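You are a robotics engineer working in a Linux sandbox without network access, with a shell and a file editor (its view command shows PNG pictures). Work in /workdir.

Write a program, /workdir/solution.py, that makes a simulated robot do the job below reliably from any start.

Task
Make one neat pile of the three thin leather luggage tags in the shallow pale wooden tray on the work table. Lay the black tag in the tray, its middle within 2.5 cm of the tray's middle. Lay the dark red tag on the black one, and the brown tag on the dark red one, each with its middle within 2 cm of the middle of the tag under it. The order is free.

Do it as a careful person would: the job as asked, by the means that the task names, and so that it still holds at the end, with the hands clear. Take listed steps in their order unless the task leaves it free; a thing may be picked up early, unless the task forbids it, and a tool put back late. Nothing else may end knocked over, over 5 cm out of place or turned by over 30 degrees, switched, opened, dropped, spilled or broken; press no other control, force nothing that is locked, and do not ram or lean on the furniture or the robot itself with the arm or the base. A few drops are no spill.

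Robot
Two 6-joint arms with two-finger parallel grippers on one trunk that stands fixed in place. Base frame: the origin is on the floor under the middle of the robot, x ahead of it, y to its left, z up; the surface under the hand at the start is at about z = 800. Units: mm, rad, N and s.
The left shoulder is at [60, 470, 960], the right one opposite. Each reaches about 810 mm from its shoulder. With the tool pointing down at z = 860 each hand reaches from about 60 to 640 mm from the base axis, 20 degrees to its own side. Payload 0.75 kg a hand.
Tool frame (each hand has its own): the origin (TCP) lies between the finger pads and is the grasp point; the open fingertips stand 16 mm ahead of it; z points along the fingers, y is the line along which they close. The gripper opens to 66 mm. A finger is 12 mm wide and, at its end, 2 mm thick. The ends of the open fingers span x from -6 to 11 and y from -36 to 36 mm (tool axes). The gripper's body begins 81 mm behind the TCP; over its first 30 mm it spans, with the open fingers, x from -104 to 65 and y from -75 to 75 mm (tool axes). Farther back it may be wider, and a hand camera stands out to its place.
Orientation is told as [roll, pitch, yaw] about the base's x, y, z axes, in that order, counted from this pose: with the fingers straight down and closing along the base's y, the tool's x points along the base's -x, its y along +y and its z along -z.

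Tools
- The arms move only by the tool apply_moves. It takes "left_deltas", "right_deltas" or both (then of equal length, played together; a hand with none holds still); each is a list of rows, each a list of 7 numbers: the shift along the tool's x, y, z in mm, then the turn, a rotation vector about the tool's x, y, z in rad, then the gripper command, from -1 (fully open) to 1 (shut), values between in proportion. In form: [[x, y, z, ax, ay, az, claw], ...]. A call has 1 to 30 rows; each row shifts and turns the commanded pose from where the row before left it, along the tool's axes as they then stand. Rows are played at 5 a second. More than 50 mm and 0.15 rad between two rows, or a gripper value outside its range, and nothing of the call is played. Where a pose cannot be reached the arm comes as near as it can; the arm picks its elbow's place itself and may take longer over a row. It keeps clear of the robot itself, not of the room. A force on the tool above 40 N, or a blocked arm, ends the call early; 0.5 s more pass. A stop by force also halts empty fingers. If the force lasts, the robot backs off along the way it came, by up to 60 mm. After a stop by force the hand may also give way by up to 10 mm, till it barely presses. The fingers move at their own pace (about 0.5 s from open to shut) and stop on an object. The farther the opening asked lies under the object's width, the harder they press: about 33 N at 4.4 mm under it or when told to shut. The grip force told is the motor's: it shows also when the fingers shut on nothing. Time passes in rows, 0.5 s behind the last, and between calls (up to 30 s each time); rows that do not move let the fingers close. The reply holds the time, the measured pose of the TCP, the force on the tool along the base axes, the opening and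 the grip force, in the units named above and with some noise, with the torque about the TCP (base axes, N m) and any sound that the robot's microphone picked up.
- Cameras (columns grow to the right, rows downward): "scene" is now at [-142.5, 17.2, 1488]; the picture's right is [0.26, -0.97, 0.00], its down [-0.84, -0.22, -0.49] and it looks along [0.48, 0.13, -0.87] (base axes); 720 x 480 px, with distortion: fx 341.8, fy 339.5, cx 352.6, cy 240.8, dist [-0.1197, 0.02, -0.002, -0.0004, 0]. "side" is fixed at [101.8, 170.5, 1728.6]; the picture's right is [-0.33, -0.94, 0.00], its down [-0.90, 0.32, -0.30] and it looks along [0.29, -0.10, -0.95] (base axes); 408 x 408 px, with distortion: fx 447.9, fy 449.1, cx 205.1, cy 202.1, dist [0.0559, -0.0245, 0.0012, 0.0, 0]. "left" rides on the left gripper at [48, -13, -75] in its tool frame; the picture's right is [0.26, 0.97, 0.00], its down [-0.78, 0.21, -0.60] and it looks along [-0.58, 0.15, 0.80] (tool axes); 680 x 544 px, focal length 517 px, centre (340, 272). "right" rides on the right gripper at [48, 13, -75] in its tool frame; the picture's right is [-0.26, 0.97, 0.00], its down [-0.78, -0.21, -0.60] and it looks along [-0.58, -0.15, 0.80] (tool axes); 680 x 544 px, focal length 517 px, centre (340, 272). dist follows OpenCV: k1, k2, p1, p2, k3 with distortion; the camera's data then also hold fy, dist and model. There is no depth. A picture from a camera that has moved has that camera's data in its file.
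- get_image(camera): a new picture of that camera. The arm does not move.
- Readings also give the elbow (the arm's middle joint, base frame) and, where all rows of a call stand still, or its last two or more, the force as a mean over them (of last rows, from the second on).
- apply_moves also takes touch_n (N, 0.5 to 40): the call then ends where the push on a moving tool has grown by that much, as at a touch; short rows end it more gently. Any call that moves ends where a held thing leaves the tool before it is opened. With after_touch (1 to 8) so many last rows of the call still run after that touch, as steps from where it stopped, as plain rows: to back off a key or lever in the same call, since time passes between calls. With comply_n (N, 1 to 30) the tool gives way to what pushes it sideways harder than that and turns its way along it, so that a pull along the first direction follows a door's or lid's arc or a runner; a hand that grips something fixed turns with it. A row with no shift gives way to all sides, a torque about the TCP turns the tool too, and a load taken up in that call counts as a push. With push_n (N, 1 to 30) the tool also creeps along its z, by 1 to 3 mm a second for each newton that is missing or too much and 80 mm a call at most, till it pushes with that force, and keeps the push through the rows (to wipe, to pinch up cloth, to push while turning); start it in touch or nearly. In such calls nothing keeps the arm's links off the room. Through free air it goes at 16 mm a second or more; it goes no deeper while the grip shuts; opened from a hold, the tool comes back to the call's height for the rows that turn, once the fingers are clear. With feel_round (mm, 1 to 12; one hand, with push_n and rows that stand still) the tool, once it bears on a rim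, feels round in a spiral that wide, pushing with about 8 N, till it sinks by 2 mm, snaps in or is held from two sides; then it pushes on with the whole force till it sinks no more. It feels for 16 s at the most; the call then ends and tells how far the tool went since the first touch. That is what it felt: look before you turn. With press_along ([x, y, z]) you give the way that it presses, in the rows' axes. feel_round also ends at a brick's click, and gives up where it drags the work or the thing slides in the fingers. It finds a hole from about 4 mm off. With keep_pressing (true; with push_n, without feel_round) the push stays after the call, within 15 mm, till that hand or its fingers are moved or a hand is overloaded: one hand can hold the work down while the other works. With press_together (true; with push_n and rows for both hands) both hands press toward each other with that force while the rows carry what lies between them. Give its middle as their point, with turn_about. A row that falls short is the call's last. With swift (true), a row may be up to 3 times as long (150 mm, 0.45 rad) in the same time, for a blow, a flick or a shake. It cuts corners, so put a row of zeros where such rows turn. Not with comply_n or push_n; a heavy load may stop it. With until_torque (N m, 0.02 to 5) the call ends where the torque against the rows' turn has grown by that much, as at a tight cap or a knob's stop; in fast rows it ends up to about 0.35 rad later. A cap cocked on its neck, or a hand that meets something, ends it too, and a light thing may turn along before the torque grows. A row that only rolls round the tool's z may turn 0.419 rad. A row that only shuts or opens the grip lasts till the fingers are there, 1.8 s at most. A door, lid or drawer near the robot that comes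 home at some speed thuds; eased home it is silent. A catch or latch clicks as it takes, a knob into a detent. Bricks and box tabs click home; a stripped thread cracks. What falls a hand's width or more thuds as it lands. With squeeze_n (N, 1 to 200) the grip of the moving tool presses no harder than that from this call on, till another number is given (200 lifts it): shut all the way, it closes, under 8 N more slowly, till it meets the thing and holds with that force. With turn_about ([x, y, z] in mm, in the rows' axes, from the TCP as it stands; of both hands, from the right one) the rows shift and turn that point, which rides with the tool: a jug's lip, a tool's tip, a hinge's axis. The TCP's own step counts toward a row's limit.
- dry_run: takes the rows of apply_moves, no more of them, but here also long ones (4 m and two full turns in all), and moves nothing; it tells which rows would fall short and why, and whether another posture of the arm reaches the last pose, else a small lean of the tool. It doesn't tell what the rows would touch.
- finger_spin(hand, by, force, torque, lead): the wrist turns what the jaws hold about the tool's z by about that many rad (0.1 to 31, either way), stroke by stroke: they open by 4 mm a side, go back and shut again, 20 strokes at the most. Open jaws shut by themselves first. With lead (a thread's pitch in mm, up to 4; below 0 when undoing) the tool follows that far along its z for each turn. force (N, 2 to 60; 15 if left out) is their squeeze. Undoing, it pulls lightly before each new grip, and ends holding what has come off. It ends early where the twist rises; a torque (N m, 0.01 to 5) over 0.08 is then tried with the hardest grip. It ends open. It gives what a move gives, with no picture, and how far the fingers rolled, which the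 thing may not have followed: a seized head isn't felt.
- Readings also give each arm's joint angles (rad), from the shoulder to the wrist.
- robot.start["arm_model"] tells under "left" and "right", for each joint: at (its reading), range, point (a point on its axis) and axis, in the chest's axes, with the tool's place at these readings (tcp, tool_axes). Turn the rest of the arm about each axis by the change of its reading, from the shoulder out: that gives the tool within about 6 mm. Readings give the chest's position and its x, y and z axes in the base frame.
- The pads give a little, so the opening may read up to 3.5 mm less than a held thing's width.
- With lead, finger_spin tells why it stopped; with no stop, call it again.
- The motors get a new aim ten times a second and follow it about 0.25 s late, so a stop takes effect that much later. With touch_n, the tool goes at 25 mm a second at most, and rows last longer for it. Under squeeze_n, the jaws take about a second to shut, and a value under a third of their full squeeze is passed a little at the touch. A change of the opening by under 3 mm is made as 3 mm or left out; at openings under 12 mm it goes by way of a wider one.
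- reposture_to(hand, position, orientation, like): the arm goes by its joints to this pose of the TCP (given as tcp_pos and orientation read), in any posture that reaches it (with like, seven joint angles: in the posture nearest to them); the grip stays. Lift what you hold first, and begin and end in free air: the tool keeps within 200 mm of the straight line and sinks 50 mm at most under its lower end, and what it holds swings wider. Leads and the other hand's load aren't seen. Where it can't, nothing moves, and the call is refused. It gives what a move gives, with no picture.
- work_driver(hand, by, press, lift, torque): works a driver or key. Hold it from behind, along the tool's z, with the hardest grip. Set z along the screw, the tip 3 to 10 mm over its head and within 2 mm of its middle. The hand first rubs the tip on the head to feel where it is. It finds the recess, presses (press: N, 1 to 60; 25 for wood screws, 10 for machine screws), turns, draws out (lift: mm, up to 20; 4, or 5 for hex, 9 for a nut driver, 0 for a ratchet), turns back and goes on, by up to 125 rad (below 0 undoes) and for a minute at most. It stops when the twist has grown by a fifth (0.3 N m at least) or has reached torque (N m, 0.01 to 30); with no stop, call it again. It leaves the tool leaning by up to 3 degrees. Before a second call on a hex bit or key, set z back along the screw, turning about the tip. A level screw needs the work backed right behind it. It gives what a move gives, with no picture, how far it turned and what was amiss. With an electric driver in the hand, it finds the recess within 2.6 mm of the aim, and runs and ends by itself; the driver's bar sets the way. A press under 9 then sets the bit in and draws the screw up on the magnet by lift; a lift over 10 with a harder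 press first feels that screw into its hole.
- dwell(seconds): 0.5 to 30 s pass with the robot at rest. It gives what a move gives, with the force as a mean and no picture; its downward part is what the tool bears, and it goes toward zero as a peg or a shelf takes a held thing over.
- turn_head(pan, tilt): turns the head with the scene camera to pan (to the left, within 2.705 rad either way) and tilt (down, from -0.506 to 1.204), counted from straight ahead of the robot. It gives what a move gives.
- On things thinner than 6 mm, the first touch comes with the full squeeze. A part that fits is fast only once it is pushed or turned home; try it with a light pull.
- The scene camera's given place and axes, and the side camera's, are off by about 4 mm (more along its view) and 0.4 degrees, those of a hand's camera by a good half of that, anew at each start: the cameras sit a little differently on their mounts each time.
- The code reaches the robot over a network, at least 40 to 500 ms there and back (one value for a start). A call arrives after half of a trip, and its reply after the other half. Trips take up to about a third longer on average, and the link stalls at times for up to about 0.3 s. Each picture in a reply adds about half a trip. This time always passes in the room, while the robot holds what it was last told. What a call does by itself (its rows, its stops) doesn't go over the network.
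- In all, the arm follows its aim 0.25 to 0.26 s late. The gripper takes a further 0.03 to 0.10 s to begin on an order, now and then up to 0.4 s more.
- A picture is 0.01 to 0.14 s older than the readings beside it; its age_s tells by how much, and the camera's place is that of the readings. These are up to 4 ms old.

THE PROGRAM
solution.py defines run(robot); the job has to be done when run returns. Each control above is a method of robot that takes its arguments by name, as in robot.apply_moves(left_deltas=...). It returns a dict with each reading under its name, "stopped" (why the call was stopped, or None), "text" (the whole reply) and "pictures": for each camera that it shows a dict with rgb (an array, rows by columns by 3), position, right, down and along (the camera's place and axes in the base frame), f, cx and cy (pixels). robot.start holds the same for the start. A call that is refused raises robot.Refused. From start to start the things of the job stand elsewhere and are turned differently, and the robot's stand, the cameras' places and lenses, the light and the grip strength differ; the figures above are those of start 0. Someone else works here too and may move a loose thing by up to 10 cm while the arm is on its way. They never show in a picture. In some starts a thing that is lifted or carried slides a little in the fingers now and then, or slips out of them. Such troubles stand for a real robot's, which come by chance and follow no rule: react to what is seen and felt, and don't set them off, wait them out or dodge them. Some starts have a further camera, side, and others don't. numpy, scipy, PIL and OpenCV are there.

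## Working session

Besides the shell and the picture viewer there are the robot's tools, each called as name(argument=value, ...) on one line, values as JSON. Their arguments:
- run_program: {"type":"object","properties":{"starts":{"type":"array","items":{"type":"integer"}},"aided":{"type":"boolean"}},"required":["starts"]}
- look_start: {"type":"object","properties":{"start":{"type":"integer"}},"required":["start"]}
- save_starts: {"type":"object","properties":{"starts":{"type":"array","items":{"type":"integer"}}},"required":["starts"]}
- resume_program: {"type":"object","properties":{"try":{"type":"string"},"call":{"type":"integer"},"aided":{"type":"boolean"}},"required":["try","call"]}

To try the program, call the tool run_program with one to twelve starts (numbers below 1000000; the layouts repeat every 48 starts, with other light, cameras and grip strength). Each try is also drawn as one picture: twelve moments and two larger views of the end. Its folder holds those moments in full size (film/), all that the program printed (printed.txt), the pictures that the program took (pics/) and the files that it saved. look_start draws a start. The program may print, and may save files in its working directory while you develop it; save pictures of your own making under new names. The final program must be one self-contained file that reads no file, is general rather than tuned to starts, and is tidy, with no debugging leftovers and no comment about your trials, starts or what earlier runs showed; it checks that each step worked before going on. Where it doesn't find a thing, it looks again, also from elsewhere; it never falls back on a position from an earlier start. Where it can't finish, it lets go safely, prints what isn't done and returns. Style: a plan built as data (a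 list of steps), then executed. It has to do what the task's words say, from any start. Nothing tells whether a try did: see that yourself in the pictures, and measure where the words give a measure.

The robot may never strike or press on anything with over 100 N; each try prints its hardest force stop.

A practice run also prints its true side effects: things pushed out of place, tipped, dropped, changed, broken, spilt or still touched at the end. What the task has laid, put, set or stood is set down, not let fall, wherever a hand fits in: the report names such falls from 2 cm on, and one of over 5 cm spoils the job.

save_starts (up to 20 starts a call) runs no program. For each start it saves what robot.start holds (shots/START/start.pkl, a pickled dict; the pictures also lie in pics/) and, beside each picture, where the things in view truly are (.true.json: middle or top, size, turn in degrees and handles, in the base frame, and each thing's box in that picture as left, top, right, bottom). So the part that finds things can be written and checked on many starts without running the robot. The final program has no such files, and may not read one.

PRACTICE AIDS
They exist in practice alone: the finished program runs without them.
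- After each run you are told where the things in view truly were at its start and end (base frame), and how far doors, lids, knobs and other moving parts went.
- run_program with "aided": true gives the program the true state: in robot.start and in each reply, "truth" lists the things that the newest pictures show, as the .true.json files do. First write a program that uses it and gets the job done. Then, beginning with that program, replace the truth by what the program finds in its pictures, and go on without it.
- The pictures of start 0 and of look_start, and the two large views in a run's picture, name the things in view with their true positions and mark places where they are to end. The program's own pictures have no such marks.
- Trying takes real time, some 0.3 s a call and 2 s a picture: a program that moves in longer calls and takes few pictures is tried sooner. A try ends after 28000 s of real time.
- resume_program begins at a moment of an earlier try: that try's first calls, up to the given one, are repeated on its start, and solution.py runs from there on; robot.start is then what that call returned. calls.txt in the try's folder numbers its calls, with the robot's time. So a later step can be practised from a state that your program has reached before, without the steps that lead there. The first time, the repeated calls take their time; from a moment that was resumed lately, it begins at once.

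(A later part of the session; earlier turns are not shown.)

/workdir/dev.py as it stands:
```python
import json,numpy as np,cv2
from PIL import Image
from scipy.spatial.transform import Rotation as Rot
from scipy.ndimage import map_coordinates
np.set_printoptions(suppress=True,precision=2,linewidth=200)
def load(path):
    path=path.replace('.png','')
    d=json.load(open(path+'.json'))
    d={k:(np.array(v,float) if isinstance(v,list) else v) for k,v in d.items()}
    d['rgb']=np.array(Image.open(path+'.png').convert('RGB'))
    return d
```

View /workdir/pics/v.png

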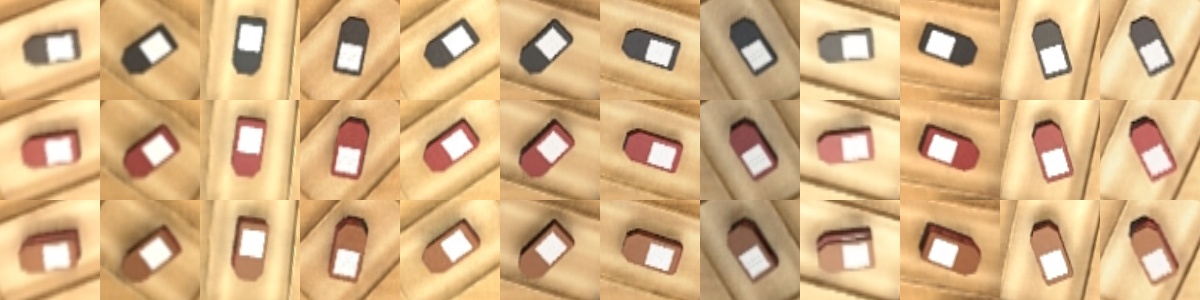

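```bash
cd /workdir && cat t35.py && sed -n 1,700p solution.py
```

```text
import glob,sys,re
from dev import load
from solution import *
from multiprocessing import Pool
def one(r):
    cv2.setNumThreads(1)
    ps=sorted(glob.glob(r+'/pics/*_scene.png'))[1:]
    tray=TableMap(View(load(ps[0]))).tray(); crops={}; hist={c:[] for c in PILE}; over={}
    for p in ps:
        m=TableMap(View(load(p))); s=m.tags()
        for c,t in s.items():
            if not hist[c] or np.linalg.norm(hist[c][-1]-t[:2,3])>12: hist[c].append(t[:2,3].round())
            if apart(t,tray)<40 and (c not in crops or c=='brown') and (m.kinds_at(at_height(grid(np.arange(-90,90,3),np.arange(-90,90,3))+tray[:2,3],810))['wood']>.5).mean()>.7:
                crops[c]=m.view.colours(at_height(grid(np.arange(-75,75,1.5),np.arange(-75,75,1.5))+tray[:2,3],812))
                k=PILE.index(c)
                if k: over[c]=round(m.overhang(m.raised(t,4+5*k),k+1),1)
    return r[5:]+' '+' | '.join(c[:3]+' '+'>'.join(f'{x[0]:.0f},{x[1]:.0f}' for x in h) for c,h in hist.items())+f' over {list(map(float,over.values()))}',np.vstack([crops.get(c,np.zeros((100,100,3),np.uint8)) for c in PILE])
with Pool(4) as P: R=P.map(one,sorted(glob.glob(f'runs/{sys.argv[1]}_*')))
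for r in R: print(r[0])
cv2.imwrite('pics/v.png',np.hstack([r[1] for r in R])[...,::-1])
"""Pile the black, the dark red and the brown luggage tag in the wooden tray.

The head camera surveys the table and a plan, a list of steps, is made from what it shows.
Each step checks its own result; when one fails, the table is surveyed and planned anew.
The fine work is guided by the hand cameras, which read a tag's pose from its white label.

Lengths are in mm and poses are 4 x 4 matrices. A tag's frame has its origin in the middle
of its underside, x toward its pointed end and z up.
"""
from collections import namedtuple
from contextlib import suppress
from itertools import islice, product, takewhile
from operator import itemgetter

import cv2
import numpy as np
from scipy.ndimage import map_coordinates
from scipy.optimize import least_squares, linprog
from scipy.spatial.transform import Rotation

DEG = np.pi / 180
HANDS = ("left", "right")
PILE = ("black", "dark red", "brown")

TABLE_Z = 800.0
TRAY_HALF = np.array([100.0, 65.0])
TRAY_RIM, TRAY_FLOOR, TRAY_WALL = 12.0, 4.0, 4.0
TAG_HALF = np.array([42.0, 22.0])
TAG_THICK = 5.0
TAG_OUTLINE = np.array([[-42, -22], [28, -22], [42, -12], [42, 12], [28, 22], [-42, 22]], float)
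LABEL_MIDDLE = np.array([-14.0, 0.0, TAG_THICK])
LABEL_HALF = np.array([18.5, 16.5])
SQUARE = np.array([[-1, -1], [1, -1], [1, 1], [-1, 1]], float)
LABEL = LABEL_MIDDLE + np.c_[SQUARE * LABEL_HALF, np.zeros(4)]

# A hand's frame has the tool's axes; its origin lies between the fingertips' camera-side
# corners, which are the lowest points of a hand that leans.
TCP_TO_HAND = np.array([8.0, 0.0, 16.0])
POINTING_DOWN = np.diag([-1.0, 1.0, -1.0, 1.0])
FINGER_OUTLINE = np.array([[2.8, 37.1, -10], [0, 33.2, 0], [-10, 33.1, 0], [-11.8, 33.2, -10]])
BODY_CORNERS = np.array([[57, -75, -97], [57, 75, -97]], float)
WIDE_OPEN, PICK_OPENING, RELEASE_OPENING, SLIDE_OPENING = 66.0, 56.0, 50.0, 16.0
SQUEEZE = 20.0
LEANS = np.array([20, 26, 32, 37, 42, 46]) * DEG
CARRY_HEIGHT = 32.0
NEAT, CENTRED = 10.0, 15.0
MOST_PLANS = 25

# Pictures are balanced to give the table this colour. A tint is red minus green, blue minus
# green and green; those of each kind of surface are listed from strong to weak light.
WOOD_COLOUR = np.array([210, 175, 125], np.float32)
TINTS = {"black": [(1, 3, 84)],
         "dark red": [(72, 1, 87)],
         "brown": [(46, -25, 119), (35, -17, 85)],
         "label": [(-10, 18, 250)],
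         "wood": [(0, -36, 200), (35, -50, 180), (27, -42, 120)]}
TINT_SPREAD = np.array([10, 8, 30], np.float32)

# A grip holds a tag by its long edges: the hand faces along the tag (end 0) or against it
# (end pi), leans forward to reach farther, and takes hold that far short of the middle.
# To slide a tag the fingertips press on its top, and the hand may face any way.
Grip = namedtuple("Grip", "hand end lean short")
Step = namedtuple("Step", "action colour grip goal", defaults=(None, None))


class Setback(Exception):
    """A step did not do what it should."""


# ------------------------------------------------------------------ geometry

def frame(place=(0, 0, 0), turn=(0, 0, 0)):
    pose = np.eye(4)
    pose[:3, :3] = cv2.Rodrigues(np.array(turn, float))[0]
    pose[:3, 3] = place
    return pose


def flat(xy, z, yaw):
    return frame((xy[0], xy[1], z), (0, 0, yaw))


def yaw_of(pose):
    return np.arctan2(pose[1, 0], pose[0, 0])


def wrap(angle):
    return (angle + np.pi) % (2 * np.pi) - np.pi


def transform(pose, points):
    return np.asarray(points) @ pose[:3, :3].T + pose[:3, 3]


def at_height(points, z):
    points = np.asarray(points, float)
    return np.concatenate([points, np.full(points.shape[:-1] + (1,), z)], axis=-1)


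def difference(a, b):
    """The shift and the turn, along the outer axes, that lead from pose a to pose b."""
    turn = Rotation.from_matrix(b[:3, :3] @ a[:3, :3].T).as_rotvec()
    return np.r_[b[:3, 3] - a[:3, 3], turn]


def changed(pose, change):
    result = frame(turn=change[3:]) @ pose
    result[:3, 3] = pose[:3, 3] + change[:3]
    return result


def apart(a, b):
    return np.linalg.norm(a[:2, 3] - b[:2, 3])


def grid(xs, ys):
    return np.stack(np.meshgrid(xs, ys, indexing="ij"), axis=-1).astype(float)


def outside(pose, half, points):
    """How far points lie outside a rectangle, seen from above; below zero inside it."""
    c, s = np.cos(yaw_of(pose)), np.sin(yaw_of(pose))
    over = np.abs((np.asarray(points)[..., :2] - pose[:2, 3]) @ [[c, -s], [s, c]]) - half
    return np.linalg.norm(np.maximum(over, 0), axis=-1) + np.minimum(over.max(axis=-1), 0)


def lifted(pose, height):
    return frame((0, 0, height)) @ pose


def at_level(pose, z):
    return lifted(pose, z - pose[2, 3])


def backed(hand, distance):
    """A hand's pose drawn back level, against the way it faces."""
    ahead = np.cross(hand[:3, 1], (0, 0, 1))
    return frame(-distance * ahead / np.linalg.norm(ahead)) @ hand


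def holding(tag, grip):
    """The pose of the hand that has this grip on the tag."""
    return (tag @ frame(turn=(0, 0, grip.end)) @ frame((-grip.short, 0, 0), (0, -grip.lean, 0))
            @ POINTING_DOWN)


def between(start, goal, stride, turn):
    """Poses along the straight way from start to goal, the goal included."""
    change = difference(start, goal)
    count = int(max(np.linalg.norm(change[:3]) / stride, np.linalg.norm(change[3:]) / turn)) + 1
    return [changed(start, change * (k + 1) / count) for k in range(count)]


def border(tag):
    corners = at_height(TAG_OUTLINE, 0)
    return transform(tag, np.linspace(corners, np.roll(corners, 1, axis=0), 12).reshape(-1, 3))


def overlap(tag, other, margin=1.0):
    return outside(other, TAG_HALF, border(tag)).min() < margin


def in_tray(tag, tray):
    return outside(tray, TRAY_HALF, border(tag)).max() < 0


def on_wood(tag):
    """Whether a tag lies flat on the table or on the tray's floor."""
    return border(tag)[:, 2].max() < TABLE_Z + TRAY_FLOOR + 0.5


def ground(tray, tags, points):
    """The height, at each point, of the table, the tray or the uppermost of these tags."""
    out = outside(tray, TRAY_HALF, points)
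    heights = TABLE_Z + np.select([out > 0, out > -TRAY_WALL], [0, TRAY_RIM], TRAY_FLOOR)
    for tag in tags:
        top = tag[2, 3] + TAG_THICK - (points[..., :2] - tag[:2, 3]) @ tag[:2, 2] / tag[2, 2]
        heights = np.where(outside(tag, TAG_HALF, points) < 0, np.maximum(heights, top), heights)
    return heights


def resting(tag, tray, tags):
    """The tag at the height and tilt at which the table, the tray and these tags bear it."""
    level = flat(tag[:2, 3], 0, yaw_of(tag))
    spots = grid(np.linspace(-40, 38, 27), np.linspace(-20, 20, 15)).reshape(-1, 2)
    heights = ground(tray, tags, transform(level, at_height(spots, 0)))
    rise, tilt, z = linprog([0, 0, 1], -at_height(spots, 1), -heights, bounds=(None, None)).x
    return level @ frame((0, 0, z), np.arctan([tilt, -rise, 0]))


# ------------------------------------------------------------------ pictures

class View:
    """A picture together with its camera."""

    def __init__(self, picture):
        self.rgb = picture["rgb"]
        self.place = np.array(picture["position"], float)
        self.axes = np.array([picture["right"], picture["down"], picture["along"]], float).T
        self.focal = np.array([picture["f"], picture.get("fy", picture["f"])])
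        self.centre = np.array([picture["cx"], picture["cy"]]) - 0.5
        self.lens = np.array(picture.get("dist", np.zeros(5)), float)

    def pixels(self, points):
        local = (points - self.place) @ self.axes
        depth = np.maximum(local[..., 2], 1e-3)
        x, y = np.clip(local[..., 0] / depth, -2, 2), np.clip(local[..., 1] / depth, -2, 2)
        k1, k2, p1, p2, k3 = self.lens
        r = x * x + y * y
        gain = 1 + r * (k1 + r * (k2 + r * k3))
        bent = np.stack([x * gain + 2 * p1 * x * y + p2 * (r + 2 * x * x),
                         y * gain + 2 * p2 * x * y + p1 * (r + 2 * y * y)], axis=-1)
        return np.where(r[..., None] < 2.5, bent * self.focal + self.centre, -1000.0)

    def colours(self, points):
        """The colours at a two-dimensional array of points; black outside the picture."""
        return cv2.remap(self.rgb, self.pixels(points).astype(np.float32), None, cv2.INTER_LINEAR)


def bright_patches(rgb):
    """The outlines of all patches that are whiter than what surrounds them."""
    white = cv2.GaussianBlur(rgb.min(axis=2), (0, 0), 1)
    brightest = cv2.dilate(white, np.ones((17, 17)))
    for level in (0.5 * brightest, 0.7 * brightest, *range(30, 250, 15)):
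        mask = (white > level).astype(np.uint8)
        for outline in cv2.findContours(mask, cv2.RETR_LIST, cv2.CHAIN_APPROX_NONE)[0]:
            if len(outline) > 60 and cv2.contourArea(outline, True) < -400:
                yield outline


def wood_colour(rgb):
    """The usual colour of the wood in a picture; its hue is taken from where nothing glares."""
    hue, saturation, value = cv2.split(cv2.cvtColor(rgb, cv2.COLOR_RGB2HSV))
    lit = value > 0.6 * np.percentile(value, 70)
    wood = rgb[(hue > 11) & (hue < 34) & (saturation > 45) & lit]
    if not len(wood):
        return WOOD_COLOUR
    matt = wood[:, 0] <= max(0.96 * np.percentile(wood[:, 0], 70), wood[:, 0].min())
    return np.median(wood[matt] / wood[matt, 1:2], axis=0) * np.median(wood[:, 1])


class TableMap:
    """The table as one picture shows it, redrawn from straight above at a pixel a mm."""

    CORNER = np.array([130, -560])
    POINTS = grid(np.arange(680), np.arange(1120)) + CORNER

    def __init__(self, view):
        self.view = view
        self.rgb = view.colours(at_height(self.POINTS, TABLE_Z + TAG_THICK))
        self.balance = WOOD_COLOUR / wood_colour(self.rgb[::6, ::6])

    def kinds(self, rgb):
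        """For each kind of surface, how well the colours fit it, from 0 to 1."""
        tints = (rgb * self.balance) @ [[1, 0, 0], [-1, -1, 1], [0, 1, 0]]

        def closeness(tint):
            return (1 + (((tints - tint) / TINT_SPREAD) ** 2).sum(axis=-1)) ** -2

        weights = {kind: sum(map(closeness, known)) for kind, known in TINTS.items()}
        total = sum(weights.values())
        return {kind: weight / total for kind, weight in weights.items()}

    def kinds_at(self, points):
        return self.kinds(self.view.colours(points))

    def label_places(self):
        groups = []
        for outline in bright_patches(self.rgb):
            (column, row), sides, _ = cv2.minAreaRect(outline)
            filled = cv2.contourArea(outline) / (sides[0] * sides[1])
            if 25 < min(sides) and max(sides) < 48 and filled > 0.8:
                place = self.CORNER + (row, column)
                near = [group for group in groups if np.linalg.norm(group[0] - place) < 10]
                if near:
                    near[0].append(place)
                else:
                    groups.append([place])
        return [np.median(group, axis=0) for group in groups]

    def tags(self):
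        """The tags whose labels show, by colour, each taken to lie on the table."""
        spots = grid(np.arange(-41, 42, 2), np.arange(-21, 22, 2)).reshape(-1, 2)
        leather = ((np.abs(spots - LABEL_MIDDLE[:2]) > LABEL_HALF + 2).any(axis=1)
                   & (spots[:, 0] + 1.4 * np.abs(spots[:, 1]) < 58))
        spots = at_height(spots[leather], TAG_THICK / 2)
        nose = (np.abs(spots[:, :2] - (21, 0)) < (13, 16)).all(axis=1)
        best = {}
        for place in self.label_places():
            poses = [flat(place, TABLE_Z + TAG_THICK, yaw) @ frame(-LABEL_MIDDLE)
                     for yaw in np.arange(0, 360, 1.5) * DEG]
            kinds = self.kinds_at(np.array([transform(pose, spots) for pose in poses]))
            fits = np.array([kinds[colour].mean(axis=1) for colour in PILE])
            turn = (fits[fits.max(axis=1).argmax()] + fits.sum(axis=0)).argmax()
            fit, colour = max((kinds[colour][turn, nose].mean(), colour) for colour in PILE)
            fit *= fits[:, turn].sum()
            if fit > best.get(colour, (0.4,))[0] and self.stands_out(poses[turn], spots):
                best[colour] = fit, poses[turn]
        return {colour: pose for colour, (_, pose) in best.items()}

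    def stands_out(self, tag, leather):
        """Whether the whole label is whiter than the leather, and wood lies round the tag."""
        label = LABEL_MIDDLE + at_height(grid(np.arange(-14, 15, 2), np.arange(-12, 13, 2)), 0)
        white, dark = (self.view.colours(transform(tag, spots)).min(axis=-1)
                       for spots in (label, leather[None]))
        around = transform(tag, at_height(grid(np.arange(-63, 64, 3), np.arange(-42, 43, 3)), 0))
        wood = self.kinds_at(around)["wood"][outside(tag, TAG_HALF, around) > 8].mean()
        return np.percentile(white, 10) > 1.3 * np.percentile(dark, 85) and wood > 0.33

    def raised(self, tag, height):
        """Where a tag that was taken to lie on the table is, if it lies that much higher."""
        sight = self.view.place - tag[:3, 3]
        return frame(sight * height / sight[2]) @ tag

    def overhang(self, top, count):
        """How far any leather sticks out from under the top of a pile of so many tags."""
        spots = grid(np.arange(-75, 76, 1.5), np.arange(-54, 55, 1.5))
        points = transform(top, at_height(spots, TAG_THICK))
        kinds = self.kinds_at(points)
        beyond = np.min([outside(self.raised(top, depth), TAG_HALF, points)
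                         for depth in np.linspace(0, count * TAG_THICK, 6)], axis=0)
        dark = (self.view.colours(points) * self.balance)[..., 1] < WOOD_COLOUR[1] / 2
        leather = (sum(kinds[colour] for colour in PILE[:count - 1]) > 0.5) | dark | (beyond < 0)
        leather = cv2.morphologyEx(leather.astype(np.uint8), cv2.MORPH_OPEN, np.ones((7, 7)))
< truncated lines 345-408 >
...         image = cv2.GaussianBlur(image, (1, 0), sigmaX=0, sigmaY=2.5 / cell)
                straight, power, shown, pale = cv2.split(image)
                paling = sum(way * np.roll(pale, -way * across, 0) * np.roll(shown, way * across, 0)
                             for way in (-1, 1))
                for side in (-1, 1):
                    ratings = rating(straight, power, 1 - shown, side * paling)
                    for end in (-1, 1):
                        shift = side * half[axis], end * (half[1 - axis] // 2)
                        piece = np.roll(ratings, shift, (0, 1))
                        score += (piece.T if axis else piece) / 8
            i, j = np.unravel_index(score.argmax(), score.shape)
            found.append((score[i, j], flat(middle, TABLE_Z, yaw) @ frame((steps[i], steps[j], 0))))
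        return max(found, key=itemgetter(0))


def edge_line(grey, start, end, reach=4.0):
    """The straight edge near the line from start to end, and how far it is from straight."""
    length = np.linalg.norm(end - start)
    points = start + np.linspace(0.12, 0.88, max(8, int(length)))[:, None] * (end - start)
    normal = (end - start)[::-1] * (-1, 1) / length
    offsets = np.arange(-reach, reach + 0.1, 0.5)
    probes = points[:, None] + offsets[:, None] * normal
    slope = np.diff(map_coordinates(grey, probes.T[::-1], order=1, mode="nearest").T)
    slope *= np.sign(slope.sum())
    slope = np.maximum(slope - 0.3 * slope.max(axis=1, keepdims=True), 0) + 1e-9
    points += (slope @ (offsets[1:] - 0.25) / slope.sum(axis=1))[:, None] * normal
    dx, dy, x, y = cv2.fitLine(points.astype(np.float32), cv2.DIST_HUBER, 0.5, 0.01, 0.01).ravel()
    line = np.array([-dy, dx, dy * x - dx * y], float)
    return line, np.percentile(np.abs(points @ line[:2] + line[2]), 85)


def crossing(line, other):
    point = np.cross(line, other)
    return point[:2] / (point[2] or 1e-9)


def quadrangles(rgb):
    """The corners of all white four-sided patches that lie wholly in the picture."""
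    grey = rgb.mean(axis=2)
    found = []
    for outline in bright_patches(rgb):
        hull = cv2.convexHull(outline)
        corners = cv2.approxPolyDP(hull, 0.025 * cv2.arcLength(hull, True), True)
        if len(corners) != 4 or cv2.contourArea(outline) < 0.7 * cv2.contourArea(hull):
            continue
        corners = corners[:, 0].astype(float)
        if any(np.linalg.norm(corners.mean(0) - other.mean(0)) < 5 for other in found):
            continue
        for _ in range(2):
            lines, bends = zip(*(edge_line(grey, corners[i - 1], corners[i]) for i in range(4)))
            refined = np.array([crossing(lines[i], lines[(i + 1) % 4]) for i in range(4)])
            if np.abs(refined - corners).max() > 25:
                break
            corners = refined
        else:
            middles = (corners + np.roll(corners, 1, axis=0)) / 2
            inside = (middles > 3).all() and (middles + 4 < grey.shape[::-1]).all()
            if max(bends) < 0.9 and inside:
                found.append(corners)
    return found


class HandEye:
    """A hand camera; all that it tells is in the frame of its tool."""

    def __init__(self, link, hand):
        self.link, self.hand = link, hand
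        self.mount = self.last_view = None

    def view(self):
        view = View(self.link.call("get_image", camera=self.hand)["pictures"][self.hand])
        to_tool = np.linalg.inv(self.link.pose(self.hand))
        view.place, view.axes = transform(to_tool, view.place), to_tool[:3, :3] @ view.axes
        if self.mount:
            view.place, view.axes = self.mount
        self.last_view = view
        return view

    def cuts_off(self, tag):
        """Whether a tag's label reaches the picture's upper edge."""
        return self.last_view.pixels(transform(tag, LABEL))[:, 1].min() < 8

    def calibrate(self):
        """Find where the camera truly sits, from the outlines of the wide open fingertips."""
        if self.mount:
            return True
        view = self.view()
        grey = view.rgb[..., 0].astype(float)
        smooth = np.log(cv2.GaussianBlur(grey, (0, 0), 1.5) + 20)
        shifts = grid(np.arange(-50, 51, 2), np.arange(-50, 51, 2)).reshape(-1, 1, 2)
        model, seen = [], []
        for side in (-1, 1):
            outline = FINGER_OUTLINE * (1, side, 1)
            chain = view.pixels(outline)
            contrast = 0
            for start, end in zip(chain, chain[1:]):
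                normal = 3 * side * (end - start)[::-1] * (-1, 1) / np.linalg.norm(end - start)
                probes = np.linspace(start, end, 10)[1:-1] + shifts
                light, dark = (map_coordinates(smooth, (probes + way * normal).T[::-1], order=1)
                               for way in (1, -1))
                contrast = contrast + (light - dark).mean(axis=0)
            chain = chain + shifts[contrast.argmax()]
            lines, bends = zip(*(edge_line(grey, *ends, reach=7) for ends in zip(chain, chain[1:])))
            if max(bends) > 1.0:
                return False
            model += [outline[1], outline[2]]
            seen += [crossing(*lines[:2]), crossing(*lines[1:])]
        fit = least_squares(lambda error: (view.pixels(model - error) - seen).ravel(), np.zeros(3))
        if np.abs(fit.fun).max() < 4 and np.abs(fit.x).max() < 12:
            self.mount = view.place + fit.x, view.axes
        return bool(self.mount)


def tag_in_view(view, expected, within=40.0, turned=25 * DEG):
    """The pose of the tag that lies about where it is expected, from its label; else None."""
    def moved(change):
        return expected @ frame(LABEL_MIDDLE + change[:3], change[3:]) @ frame(-LABEL_MIDDLE)

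    def misfit(change, corners):
        return np.r_[(view.pixels(transform(moved(change), LABEL)) - corners).ravel(), change[3:5]]

    shape = view.pixels(transform(expected, LABEL))
    shape -= shape.mean(axis=0)
    best = within, None
    for corners in quadrangles(view.rgb):
        orders = [np.roll(way, k, axis=0) for way in (corners, corners[::-1]) for k in range(4)]
        ordered = max(orders, key=lambda order: (order * shape).sum())
        fit = least_squares(misfit, np.zeros(6), args=(ordered,), max_nfev=60,
                            x_scale=[1, 1, 1, 0.004, 0.004, 0.01])
        shift, turn = np.linalg.norm(fit.x.reshape(2, 3), axis=1)
        if np.abs(fit.fun[:8]).max() < 0.6 and turn < turned and shift < best[0]:
            best = shift, moved(fit.x)
    return best[1]


# ------------------------------------------------------------------ the arms

class Link:
    """The robot, with its newest readings."""

    def __init__(self, robot):
        self.robot, self.reading = robot, dict(robot.start)

    def call(self, control, **arguments):
        try:
            reply = getattr(self.robot, control)(**arguments)
        except self.robot.Refused as refusal:
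            raise Setback(f"{control} was refused: {refusal}") from refusal
        self.reading.update(reply)
        return reply

    def pose(self, hand):
        turn = Rotation.from_euler("xyz", self.reading[f"{hand}_orientation"]).as_rotvec()
        return frame(self.reading[f"{hand}_tcp_pos"], turn) @ POINTING_DOWN @ frame(TCP_TO_HAND)


class Arm:
    """One arm: what it reaches, and moves that allow for the lag of its soft joints."""

    FRICTION_LAG = np.array([3, 14, 5, 4, 4, 2]) * 1e-3
    FRICTION_TORQUE = 2.4
    WRIST_TO_TOOL = frame(turn=(0, -np.pi / 2, 0)) @ POINTING_DOWN

    def __init__(self, link, hand):
        self.link, self.hand = link, hand
        self.eye = HandEye(link, hand)
        model = link.reading["arm_model"][hand]
        chain = np.array([model["point"][1], model["point"][3], model["point"][5], model["tcp"]])
        self.shoulder = chain[0] + link.reading["chest position"]
        self.upper, self.fore, tool = np.linalg.norm(np.diff(chain, axis=0), axis=1)
        self.wrist_to_hand = TCP_TO_HAND + (0, 0, tool)
        self.side = np.sign(self.shoulder[1])
        self.home = holding(flat((340, 400 * self.side), TABLE_Z + 170, -0.6 * self.side),
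                            Grip(hand, 0, 10 * DEG, 0))
        self.command = self.pose()
        self.directions, self.sag = np.zeros(6), np.zeros(6)
        self.touching = False
        self.opening = WIDE_OPEN
        self.offsets = []

    def pose(self):
        return self.link.pose(self.hand)

    def note_offset(self, surveyed, read):
        """Remember how a pose in this arm's readings differs from the same pose in the survey."""
        self.offsets.insert(0, (surveyed, difference(surveyed, read)))

    def as_read(self, surveyed):
        """A surveyed pose as this arm's readings will have it, by the nearest and newest offset."""
        if not self.offsets:
            return surveyed
        _, offset = min(self.offsets, key=lambda noted: max(apart(noted[0], surveyed), 40))
        return changed(surveyed, offset)

    def gap(self):
        return self.link.reading[f"{self.hand}_finger_gap"]

    def holds_tag(self):
        """Whether the shut fingers stand a tag's width apart, less the give of their pads."""
        return self.opening == 0 and -3.5 < self.gap() - 2 * TAG_HALF[1] < 1.0

    def lag(self):
        """About how far the command has to rise or sink before the hand follows."""
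        return np.linalg.norm(self.pose()[:2, 3] - self.shoulder[:2]) / 100

    def stretch(self, pose):
        return transform(pose, -self.wrist_to_hand) - self.shoulder

    def joints(self, pose):
        """Waist, shoulder, elbow and the three wrist angles for a pose of the hand."""
        wrist = self.stretch(pose)
        span = np.linalg.norm(wrist)
        near, far = (np.arccos(min(1.0, (a * a + span * span - b * b) / (2 * a * span)))
                     for a, b in ((self.upper, self.fore), (self.fore, self.upper)))
        waist, slope = np.arctan2(wrist[1], wrist[0]), np.arccos(wrist[2] / span)
        forearm = frame(turn=(0, 0, waist)) @ frame(turn=(0, slope + far - np.pi / 2, 0))
        w = forearm[:3, :3].T @ pose[:3, :3] @ self.WRIST_TO_TOOL[:3, :3].T
        return np.array([waist, slope - near, near + far, np.arctan2(w[1, 0], -w[2, 0]),
                         np.arccos(np.clip(w[0, 0], -1, 1)), np.arctan2(w[0, 1], w[0, 2])])

    def placed(self, joints):
        waist, shoulder, elbow, twist, bend, roll = joints
        return (frame(self.shoulder, (0, 0, waist)) @ frame(turn=(0, shoulder - np.pi / 2, 0))
                @ frame((self.upper, 0, 0), (0, elbow, 0)) @ frame((self.fore, 0, 0), (twist, 0, 0))
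                @ frame(turn=(0, bend, 0)) @ frame(turn=(roll, 0, 0))
                @ self.WRIST_TO_TOOL @ frame(self.wrist_to_hand))

    def leading(self, joints):
        """The pose that lies ahead of these joint angles by as much as friction holds them back."""
        return self.placed(joints + self.FRICTION_LAG * self.directions)

    def reaches(self, way, slack=0.0):
        """Whether a way stays clear of full stretch, joint limits and a straight wrist."""
        longest = 0.94 * (self.upper + self.fore) + slack
        if not all(130 - slack < np.linalg.norm(self.stretch(pose)) < longest for pose in way):
            return False
        poses = way[:1] + [p for a, b in zip(way, way[1:]) for p in between(a, b, 40, 0.25)]
        joints = np.array([self.joints(pose) for pose in poses])
        give = slack / 100
        return bool((np.abs(joints[:, [0, 3, 4, 5]]) < np.array([1.8, 2.2, 1.9, 2.7]) + give).all()
                    and (joints[:, 4] > 0.3 - give).all()
                    and (np.abs(np.diff(joints, axis=0)) < 1.0).all())

    def play(self, poses, rest=1, **options):
        """Command the hand through these poses, and let it rest for some rows."""
        claw = 1 - 2 * self.opening / WIDE_OPEN
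        way = [self.command]
        for pose in poses:
            way += between(way[-1], pose, 45, 0.14)
        way += [way[-1]] * rest
        tcps = [pose @ frame(-TCP_TO_HAND) for pose in way]
        rows = [difference(np.eye(4), np.linalg.inv(a) @ b).tolist() + [claw]
                for a, b in zip(tcps, tcps[1:])]
        for first in range(0, len(rows), 30):
            part = rows[first:first + 30]
            reply = self.link.call("apply_moves", **{f"{self.hand}_deltas": part}, **options)
            if reply["stopped"]:
                self.command, self.directions = self.pose(), np.zeros(6)
                raise Setback(reply["stopped"])
            self.command = way[first + len(part)]

    def go(self, *goals, stride=30.0):
        """Move through the goals, leading each joint by its friction and the hand by its sag."""
        way = [self.pose()]
        for goal in goals:
            way += between(way[-1], goal, stride, stride / 300)
        before = self.joints(way[0])
        if not self.touching:
            sag = difference(self.leading(before), self.command)
            self.sag = np.r_[np.clip(sag[:3], -35, 35), np.clip(sag[3:], -0.08, 0.08)]
        self.touching = False
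        commands = []
        for pose in way[1:]:
            joints = self.joints(pose)
            turning = np.abs(joints - before) > 0.002
            self.directions = np.where(turning, np.sign(joints - before), self.directions)
            before = np.where(turning, joints, before)
            commands.append(changed(self.leading(joints), self.sag))
        self.play(commands)

    def settle(self, goal, within, stride=12.0, tries=3):
        """Move to the goal and correct until the readings agree with it."""
        for _ in range(tries):
            off = difference(self.pose(), goal)
            if np.linalg.norm(off[:3]) > within or np.linalg.norm(off[3:]) > within * 0.4 * DEG:
                self.go(goal, stride=stride)

    def nudge(self, shift):
        """Shift the command slowly and as it is, without any correction."""
        self.play(between(self.command, frame(shift) @ self.command, 6, 1), rest=0)

    def open_to(self, opening):
        self.opening = opening
        self.play([], squeeze_n=SQUEEZE)

    def shut(self):
        """Shut the fingers, and ease the hand up while they stick on what they stand on."""
        self.open_to(0)
        for _ in range(4):
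            if self.gap() > 2 * TAG_HALF[1]:
                self.play([lifted(self.command, 0.6 * self.lag())], rest=3)

    def touch_down(self, lowest, steps=3):
        """Sink in short steps, at most to the given height; tell whether the hand came to bear.

        It bears when it has not followed the last so many steps, which are then taken back.
        """
        lever = np.linalg.norm(self.stretch(self.pose())[:2]) / 1000
        lead, heights = self.lag(), [self.pose()[2, 3]]
        self.touching = True
        while heights[-1] > lowest and len(heights) < 15 * steps:
            self.nudge((0, 0, -lead / steps))
            heights.append(self.pose()[2, 3])
```

run_program(starts=[44,45,46,47])

```text
start 44: the program ran to its end; ended at 917 s after 497 calls; force stops 1, the hardest at 40 N; side effects: none; picture: runs/019_start44/film.png
truly, at the start (base frame, mm): leather luggage tag middle [280.0, -35.0, 802.0], turned 180.0 degrees; leather tag tray middle [467.0, 101.0, 806.0], turned 95.0 degrees; leather luggage tag middle [346.0, -193.0, 802.0], turned 180.0 degrees; leather luggage tag middle [379.0, 358.0, 802.0], turned 180.0 degrees; wool ball middle [580.0, -293.0, 839.0], turned -150.0 degrees; work table right drawer middle [422.0, -125.0, 694.0], slid to 0.0 (shut 0.0, open 323.0); rechargeable battery middle [600.0, 270.0, 817.0], turned -92.0 degrees; battery tester test button middle [645.0, 88.0, 830.0], slid to -0.0 (shut 0.0, open 3.0); rechargeable battery middle [600.0, 350.0, 817.0], turned -96.0 degrees; battery tester middle [660.0, 120.0, 822.0], turned -84.0 degrees; battery tester bay contact spring middle [685.0, 147.0, 838.0], slid to -0.0 (shut 0.0, open 3.0); battery tray middle [630.0, 310.0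, 808.0], turned -90.0 degrees
truly, at the end (base frame, mm): leather luggage tag middle [471.0, 101.0, 807.0], turned 136.0 degrees; leather tag tray middle [467.0, 101.0, 806.0], turned 95.0 degrees; leather luggage tag middle [353.0, -50.0, 803.0], turned 180.0 degrees; leather luggage tag middle [379.0, 358.0, 802.0], turned 180.0 degrees; wool ball middle [580.0, -293.0, 839.0], turned -150.0 degrees; work table middle drawer middle [422.0, 450.0, 694.0], slid to 0.0 (shut 0.0, open 323.0); rechargeable battery middle [600.0, 443.0, 817.0], turned -88.0 degrees; rechargeable battery middle [600.0, 350.0, 817.0], turned -96.0 degrees; thimble middle [610.0, 515.0, 815.0], turned -90.0 degrees; spare battery dish middle [630.0, 443.0, 808.0], turned -90.0 degrees; flower brooch middle [610.0, 575.0, 809.0], turned -90.0 degrees; jewellery tray middle [610.0, 580.0, 806.0], turned -90.0 degrees; rechargeable battery middle [600.0, 270.0, 817.0], turned -92.0 degrees; rechargeable battery middle [660.0, 443.0, 817.0], turned -84.0 degrees; battery tray middle [630.0, 310.0, 808.0], turned -90.0 degrees; baby's bangle middle [610.0, 635.0, 808.0], turned -90.0 degrees
truly, parts that move: work table right drawer slides from 0 (shut) to 323 (open) mm: 0 at the start, 0 to 0 on the way, 0 at the end; battery tester test button slides from 0 (shut) to 3 (open) mm: -0 at the start, -0 to -0 on the way, -0 at the end; battery tester bay contact spring slides from 0 (shut) to 3 (open) mm: -0 at the start, -0 to -0 on the way, -0 at the end; work table middle drawer slides from 0 (shut) to 323 (open) mm: 0 at the start, 0 to 0 on the way, 0 at the end; wool winder crank turns from 0 (shut) to 360 (open) degrees: 0 at the start, 0 to 0 on the way, 0 at the end; camping lantern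 battery cover turns from 0 (shut) to 88 (open) degrees: -0 at the start, -0 to -0 on the way, -0 at the end
Setback: the hand camera does not see the dark red tag where it was.
Setback: the hand camera does not see the dark red tag where it was.
Setback: the hand camera does not see the dark red tag where it was.
Setback: the hand camera does not see the dark red tag where it was.
Setback: the hand camera does not see the dark red tag where it was.
Setback: the hand camera does not see the dark red tag where it was.
Setback: the hand camera does not see the dark red tag where it was.
Setback: the hand camera does not see the dark red tag where it was.
Setback: the hand camera does not see the dark red tag where it was.
Setback: the hand camera does not see the dark red tag where it was.
Setback: the hand camera does not see the dark red tag where it was.
Setback: the hand camera does not see the dark red tag where it was.
Setback: the hand camera does not see the dark red tag where it was.
Setback: the hand camera does not see the dark red tag where it was.
Setback: the hand camera does not see the dark red tag where it was.
Setback: the hand camera does not see the dark red tag where it was.
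Setback: stopped in row 2 (right hand): the force on the tool passed its limit at 40 N (the readings are from after the stop); the commanded pose is now the measured one.
Setback: the hand camera does not see the dark red tag where it was.
Setback: the fingers did not get down beside the dark red tag.
Setback: the fingers did not get down beside the dark red tag.
Setback: the fingers did not get down beside the dark red tag.
Setback: the fingers did not get down beside the dark red tag.
Not done: the fingers did not get down beside the dark red tag. On the pile: black.

start 45: the program ran to its end; ended at 168 s after 118 calls; force stops 0; side effects: none; picture: runs/019_start45/film.png
truly, at the start (base frame, mm): leather luggage tag middle [345.0, 83.0, 802.0], turned -180.0 degrees; leather tag tray middle [515.0, 109.0, 806.0], turned -37.0 degrees; leather luggage tag middle [330.0, -114.0, 802.0], turned -180.0 degrees; leather luggage tag middle [489.0, 358.0, 802.0], turned -180.0 degrees; work table right drawer middle [472.0, -75.0, 694.0], slid to 0.0 (shut 0.0, open 323.0); wool ball middle [630.0, -197.0, 839.0], turned -150.0 degrees; rechargeable battery middle [650.0, 320.0, 817.0], turned -92.0 degrees; rechargeable battery middle [650.0, 400.0, 817.0], turned -96.0 degrees; battery tray middle [680.0, 360.0, 808.0], turned -90.0 degrees; rechargeable battery middle [650.0, 493.0, 817.0], turned -88.0 degrees; battery tester test button middle [695.0, 139.0, 830.0], slid to -0.0 (shut 0.0, open 3.0); work table middle drawer middle [472.0, 500.0, 694.0], slid to 0.0 (shut 0.0, open 323.0); battery tester bay contact spring middle [735.0, 197.0, 838.0], slid to -0.0 (shut 0.0, open 3.0); battery tester middle [710.0, 170.0, 822.0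], turned -84.0 degrees; spare battery dish middle [680.0, 493.0, 808.0], turned -90.0 degrees; rechargeable battery middle [710.0, 493.0, 817.0], turned -84.0 degrees
truly, at the end (base frame, mm): leather luggage tag middle [504.0, 109.0, 807.0], turned -128.0 degrees; leather tag tray middle [515.0, 109.0, 806.0], turned -37.0 degrees; leather luggage tag middle [506.0, 110.0, 811.0], turned -128.0 degrees; leather luggage tag middle [509.0, 113.0, 816.0], turned -128.0 degrees; work table middle drawer middle [472.0, 500.0, 694.0], slid to 0.0 (shut 0.0, open 323.0); rechargeable battery middle [650.0, 400.0, 817.0], turned -96.0 degrees; rechargeable battery middle [650.0, 320.0, 817.0], turned -92.0 degrees; rechargeable battery middle [650.0, 493.0, 817.0], turned -88.0 degrees; wool ball middle [630.0, -197.0, 839.0], turned -150.0 degrees; battery tray middle [680.0, 360.0, 808.0], turned -90.0 degrees; spare battery dish middle [680.0, 493.0, 808.0], turned -90.0 degrees; thimble middle [660.0, 565.0, 815.0], turned -90.0 degrees; rechargeable battery middle [710.0, 493.0, 817.0], turned -84.0 degrees; jewellery tray middle [660.0, 630.0, 806.0], turned -90.0 degrees
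truly, parts that move: work table right drawer slides from 0 (shut) to 323 (open) mm: 0 at the start, 0 to 0 on the way, 0 at the end; battery tester test button slides from 0 (shut) to 3 (open) mm: -0 at the start, -0 to -0 on the way, -0 at the end; work table middle drawer slides from 0 (shut) to 323 (open) mm: 0 at the start, 0 to 0 on the way, 0 at the end; battery tester bay contact spring slides from 0 (shut) to 3 (open) mm: -0 at the start, -0 to -0 on the way, -0 at the end
The three tags are piled in the tray.

start 46: the program ran to its end; ended at 296 s after 207 calls; force stops 0; side effects: none; picture: runs/019_start46/film.png
truly, at the start (base frame, mm): leather luggage tag middle [317.0, -183.0, 802.0], turned 180.0 degrees; leather tag tray middle [507.0, -101.0, 806.0], turned -77.0 degrees; leather luggage tag middle [429.0, -355.0, 802.0], turned 180.0 degrees; leather luggage tag middle [430.0, 154.0, 802.0], turned 180.0 degrees; work table right drawer middle [472.0, -125.0, 694.0], slid to 0.0 (shut 0.0, open 323.0); wool ball middle [630.0, -453.0, 839.0], turned -150.0 degrees
truly, at the end (base frame, mm): leather luggage tag middle [510.0, -101.0, 807.0], turned -8.0 degrees; leather tag tray middle [509.0, -101.0, 806.0], turned -77.0 degrees; leather luggage tag middle [510.0, -102.0, 811.0], turned -9.0 degrees; leather luggage tag middle [515.0, -100.0, 816.0], turned -10.0 degrees; wool ball middle [630.0, -453.0, 839.0], turned -150.0 degrees; work table middle drawer middle [472.0, 450.0, 694.0], slid to 0.0 (shut 0.0, open 323.0); rechargeable battery middle [650.0, 350.0, 817.0], turned -96.0 degrees; rechargeable battery middle [650.0, 443.0, 817.0], turned -88.0 degrees; rechargeable battery middle [650.0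, 270.0, 817.0], turned -92.0 degrees; thimble middle [660.0, 515.0, 815.0], turned -90.0 degrees; spare battery dish middle [680.0, 443.0, 808.0], turned -90.0 degrees; battery tray middle [680.0, 310.0, 808.0], turned -90.0 degrees; flower brooch middle [660.0, 575.0, 809.0], turned -90.0 degrees; rechargeable battery middle [710.0, 443.0, 817.0], turned -84.0 degrees; jewellery tray middle [660.0, 580.0, 806.0], turned -90.0 degrees; work table right drawer middle [472.0, -125.0, 694.0], slid to 0.0 (shut 0.0, open 323.0)
truly, parts that move: work table right drawer slides from 0 (shut) to 323 (open) mm: 0 at the start, 0 to 0 on the way, 0 at the end; work table middle drawer slides from 0 (shut) to 323 (open) mm: 0 at the start, 0 to 0 on the way, 0 at the end; battery tester test button slides from 0 (shut) to 3 (open) mm: -0 at the start, -0 to -0 on the way, -0 at the end; battery tester bay contact spring slides from 0 (shut) to 3 (open) mm: -0 at the start, -0 to -0 on the way, -0 at the end; wool winder crank turns from 0 (shut) to 360 (open) degrees: 0 at the start, 0 to 0 on the way, 0 at the end
Setback: the black tag does not lie as it should.
The three tags are piled in the tray.

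start 47: the program ran to its end; ended at 147 s after 129 calls; force stops 0; side effects: none; picture: runs/019_start47/film.png
truly, at the start (base frame, mm): leather luggage tag middle [290.0, 102.0, 802.0], turned 180.0 degrees; leather tag tray middle [508.0, 21.0, 806.0], turned 72.0 degrees; leather luggage tag middle [377.0, 23.0, 802.0], turned 180.0 degrees; leather luggage tag middle [290.0, 292.0, 802.0], turned 180.0 degrees; rechargeable battery middle [650.0, 393.0, 817.0], turned -88.0 degrees; rechargeable battery middle [650.0, 300.0, 817.0], turned -96.0 degrees; work table right drawer middle [472.0, -175.0, 694.0], slid to 0.0 (shut 0.0, open 323.0); thimble middle [660.0, 465.0, 815.0], turned -90.0 degrees; spare battery dish middle [680.0, 393.0, 808.0], turned -90.0 degrees; rechargeable battery middle [650.0, 220.0, 817.0], turned -92.0 degrees; rechargeable battery middle [710.0, 393.0, 817.0], turned -84.0 degrees; work table middle drawer middle [472.0, 400.0, 694.0], slid to 0.0 (shut 0.0, open 323.0); battery tray middle [680.0, 260.0, 808.0], turned -90.0 degrees; flower brooch middle [660.0, 525.0, 809.0], turned -90.0 degrees; jewellery tray middle [660.0, 530.0, 806.0], turned -90.0 degrees; wool ball middle [630.0, -286.0, 839.0], turned -150.0 degrees
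truly, at the end (base frame, mm): leather luggage tag middle [507.0, 14.0, 807.0], turned -139.0 degrees; leather tag tray middle [508.0, 21.0, 806.0], turned 72.0 degrees; leather luggage tag middle [509.0, 14.0, 811.0], turned -138.0 degrees; leather luggage tag middle [511.0, 17.0, 816.0], turned -139.0 degrees; work table middle drawer middle [472.0, 400.0, 694.0], slid to 0.0 (shut 0.0, open 323.0); wool ball middle [630.0, -286.0, 839.0], turned -150.0 degrees; rechargeable battery middle [650.0, 393.0, 817.0], turned -88.0 degrees; rechargeable battery middle [650.0, 300.0, 817.0], turned -96.0 degrees; thimble middle [660.0, 465.0, 815.0], turned -90.0 degrees; spare battery dish middle [680.0, 393.0, 808.0], turned -90.0 degrees; flower brooch middle [660.0, 525.0, 809.0], turned -90.0 degrees; work table right drawer middle [472.0, -175.0, 694.0], slid to 0.0 (shut 0.0, open 323.0); jewellery tray middle [660.0, 530.0, 806.0], turned -90.0 degrees; rechargeable battery middle [650.0, 220.0, 817.0], turned -92.0 degrees; rechargeable battery middle [710.0, 393.0, 817.0], turned -84.0 degrees; battery tray middle [680.0, 260.0, 808.0], turned -90.0 degrees
truly, parts that move: work table right drawer slides from 0 (shut) to 323 (open) mm: 0 at the start, 0 to 0 on the way, 0 at the end; work table middle drawer slides from 0 (shut) to 323 (open) mm: 0 at the start, 0 to 0 on the way, 0 at the end; battery tester test button slides from 0 (shut) to 3 (open) mm: -0 at the start, -0 to -0 on the way, -0 at the end; battery tester bay contact spring slides from 0 (shut) to 3 (open) mm: -0 at the start, -0 to -0 on the way, -0 at the end
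The three tags are piled in the tray.
```

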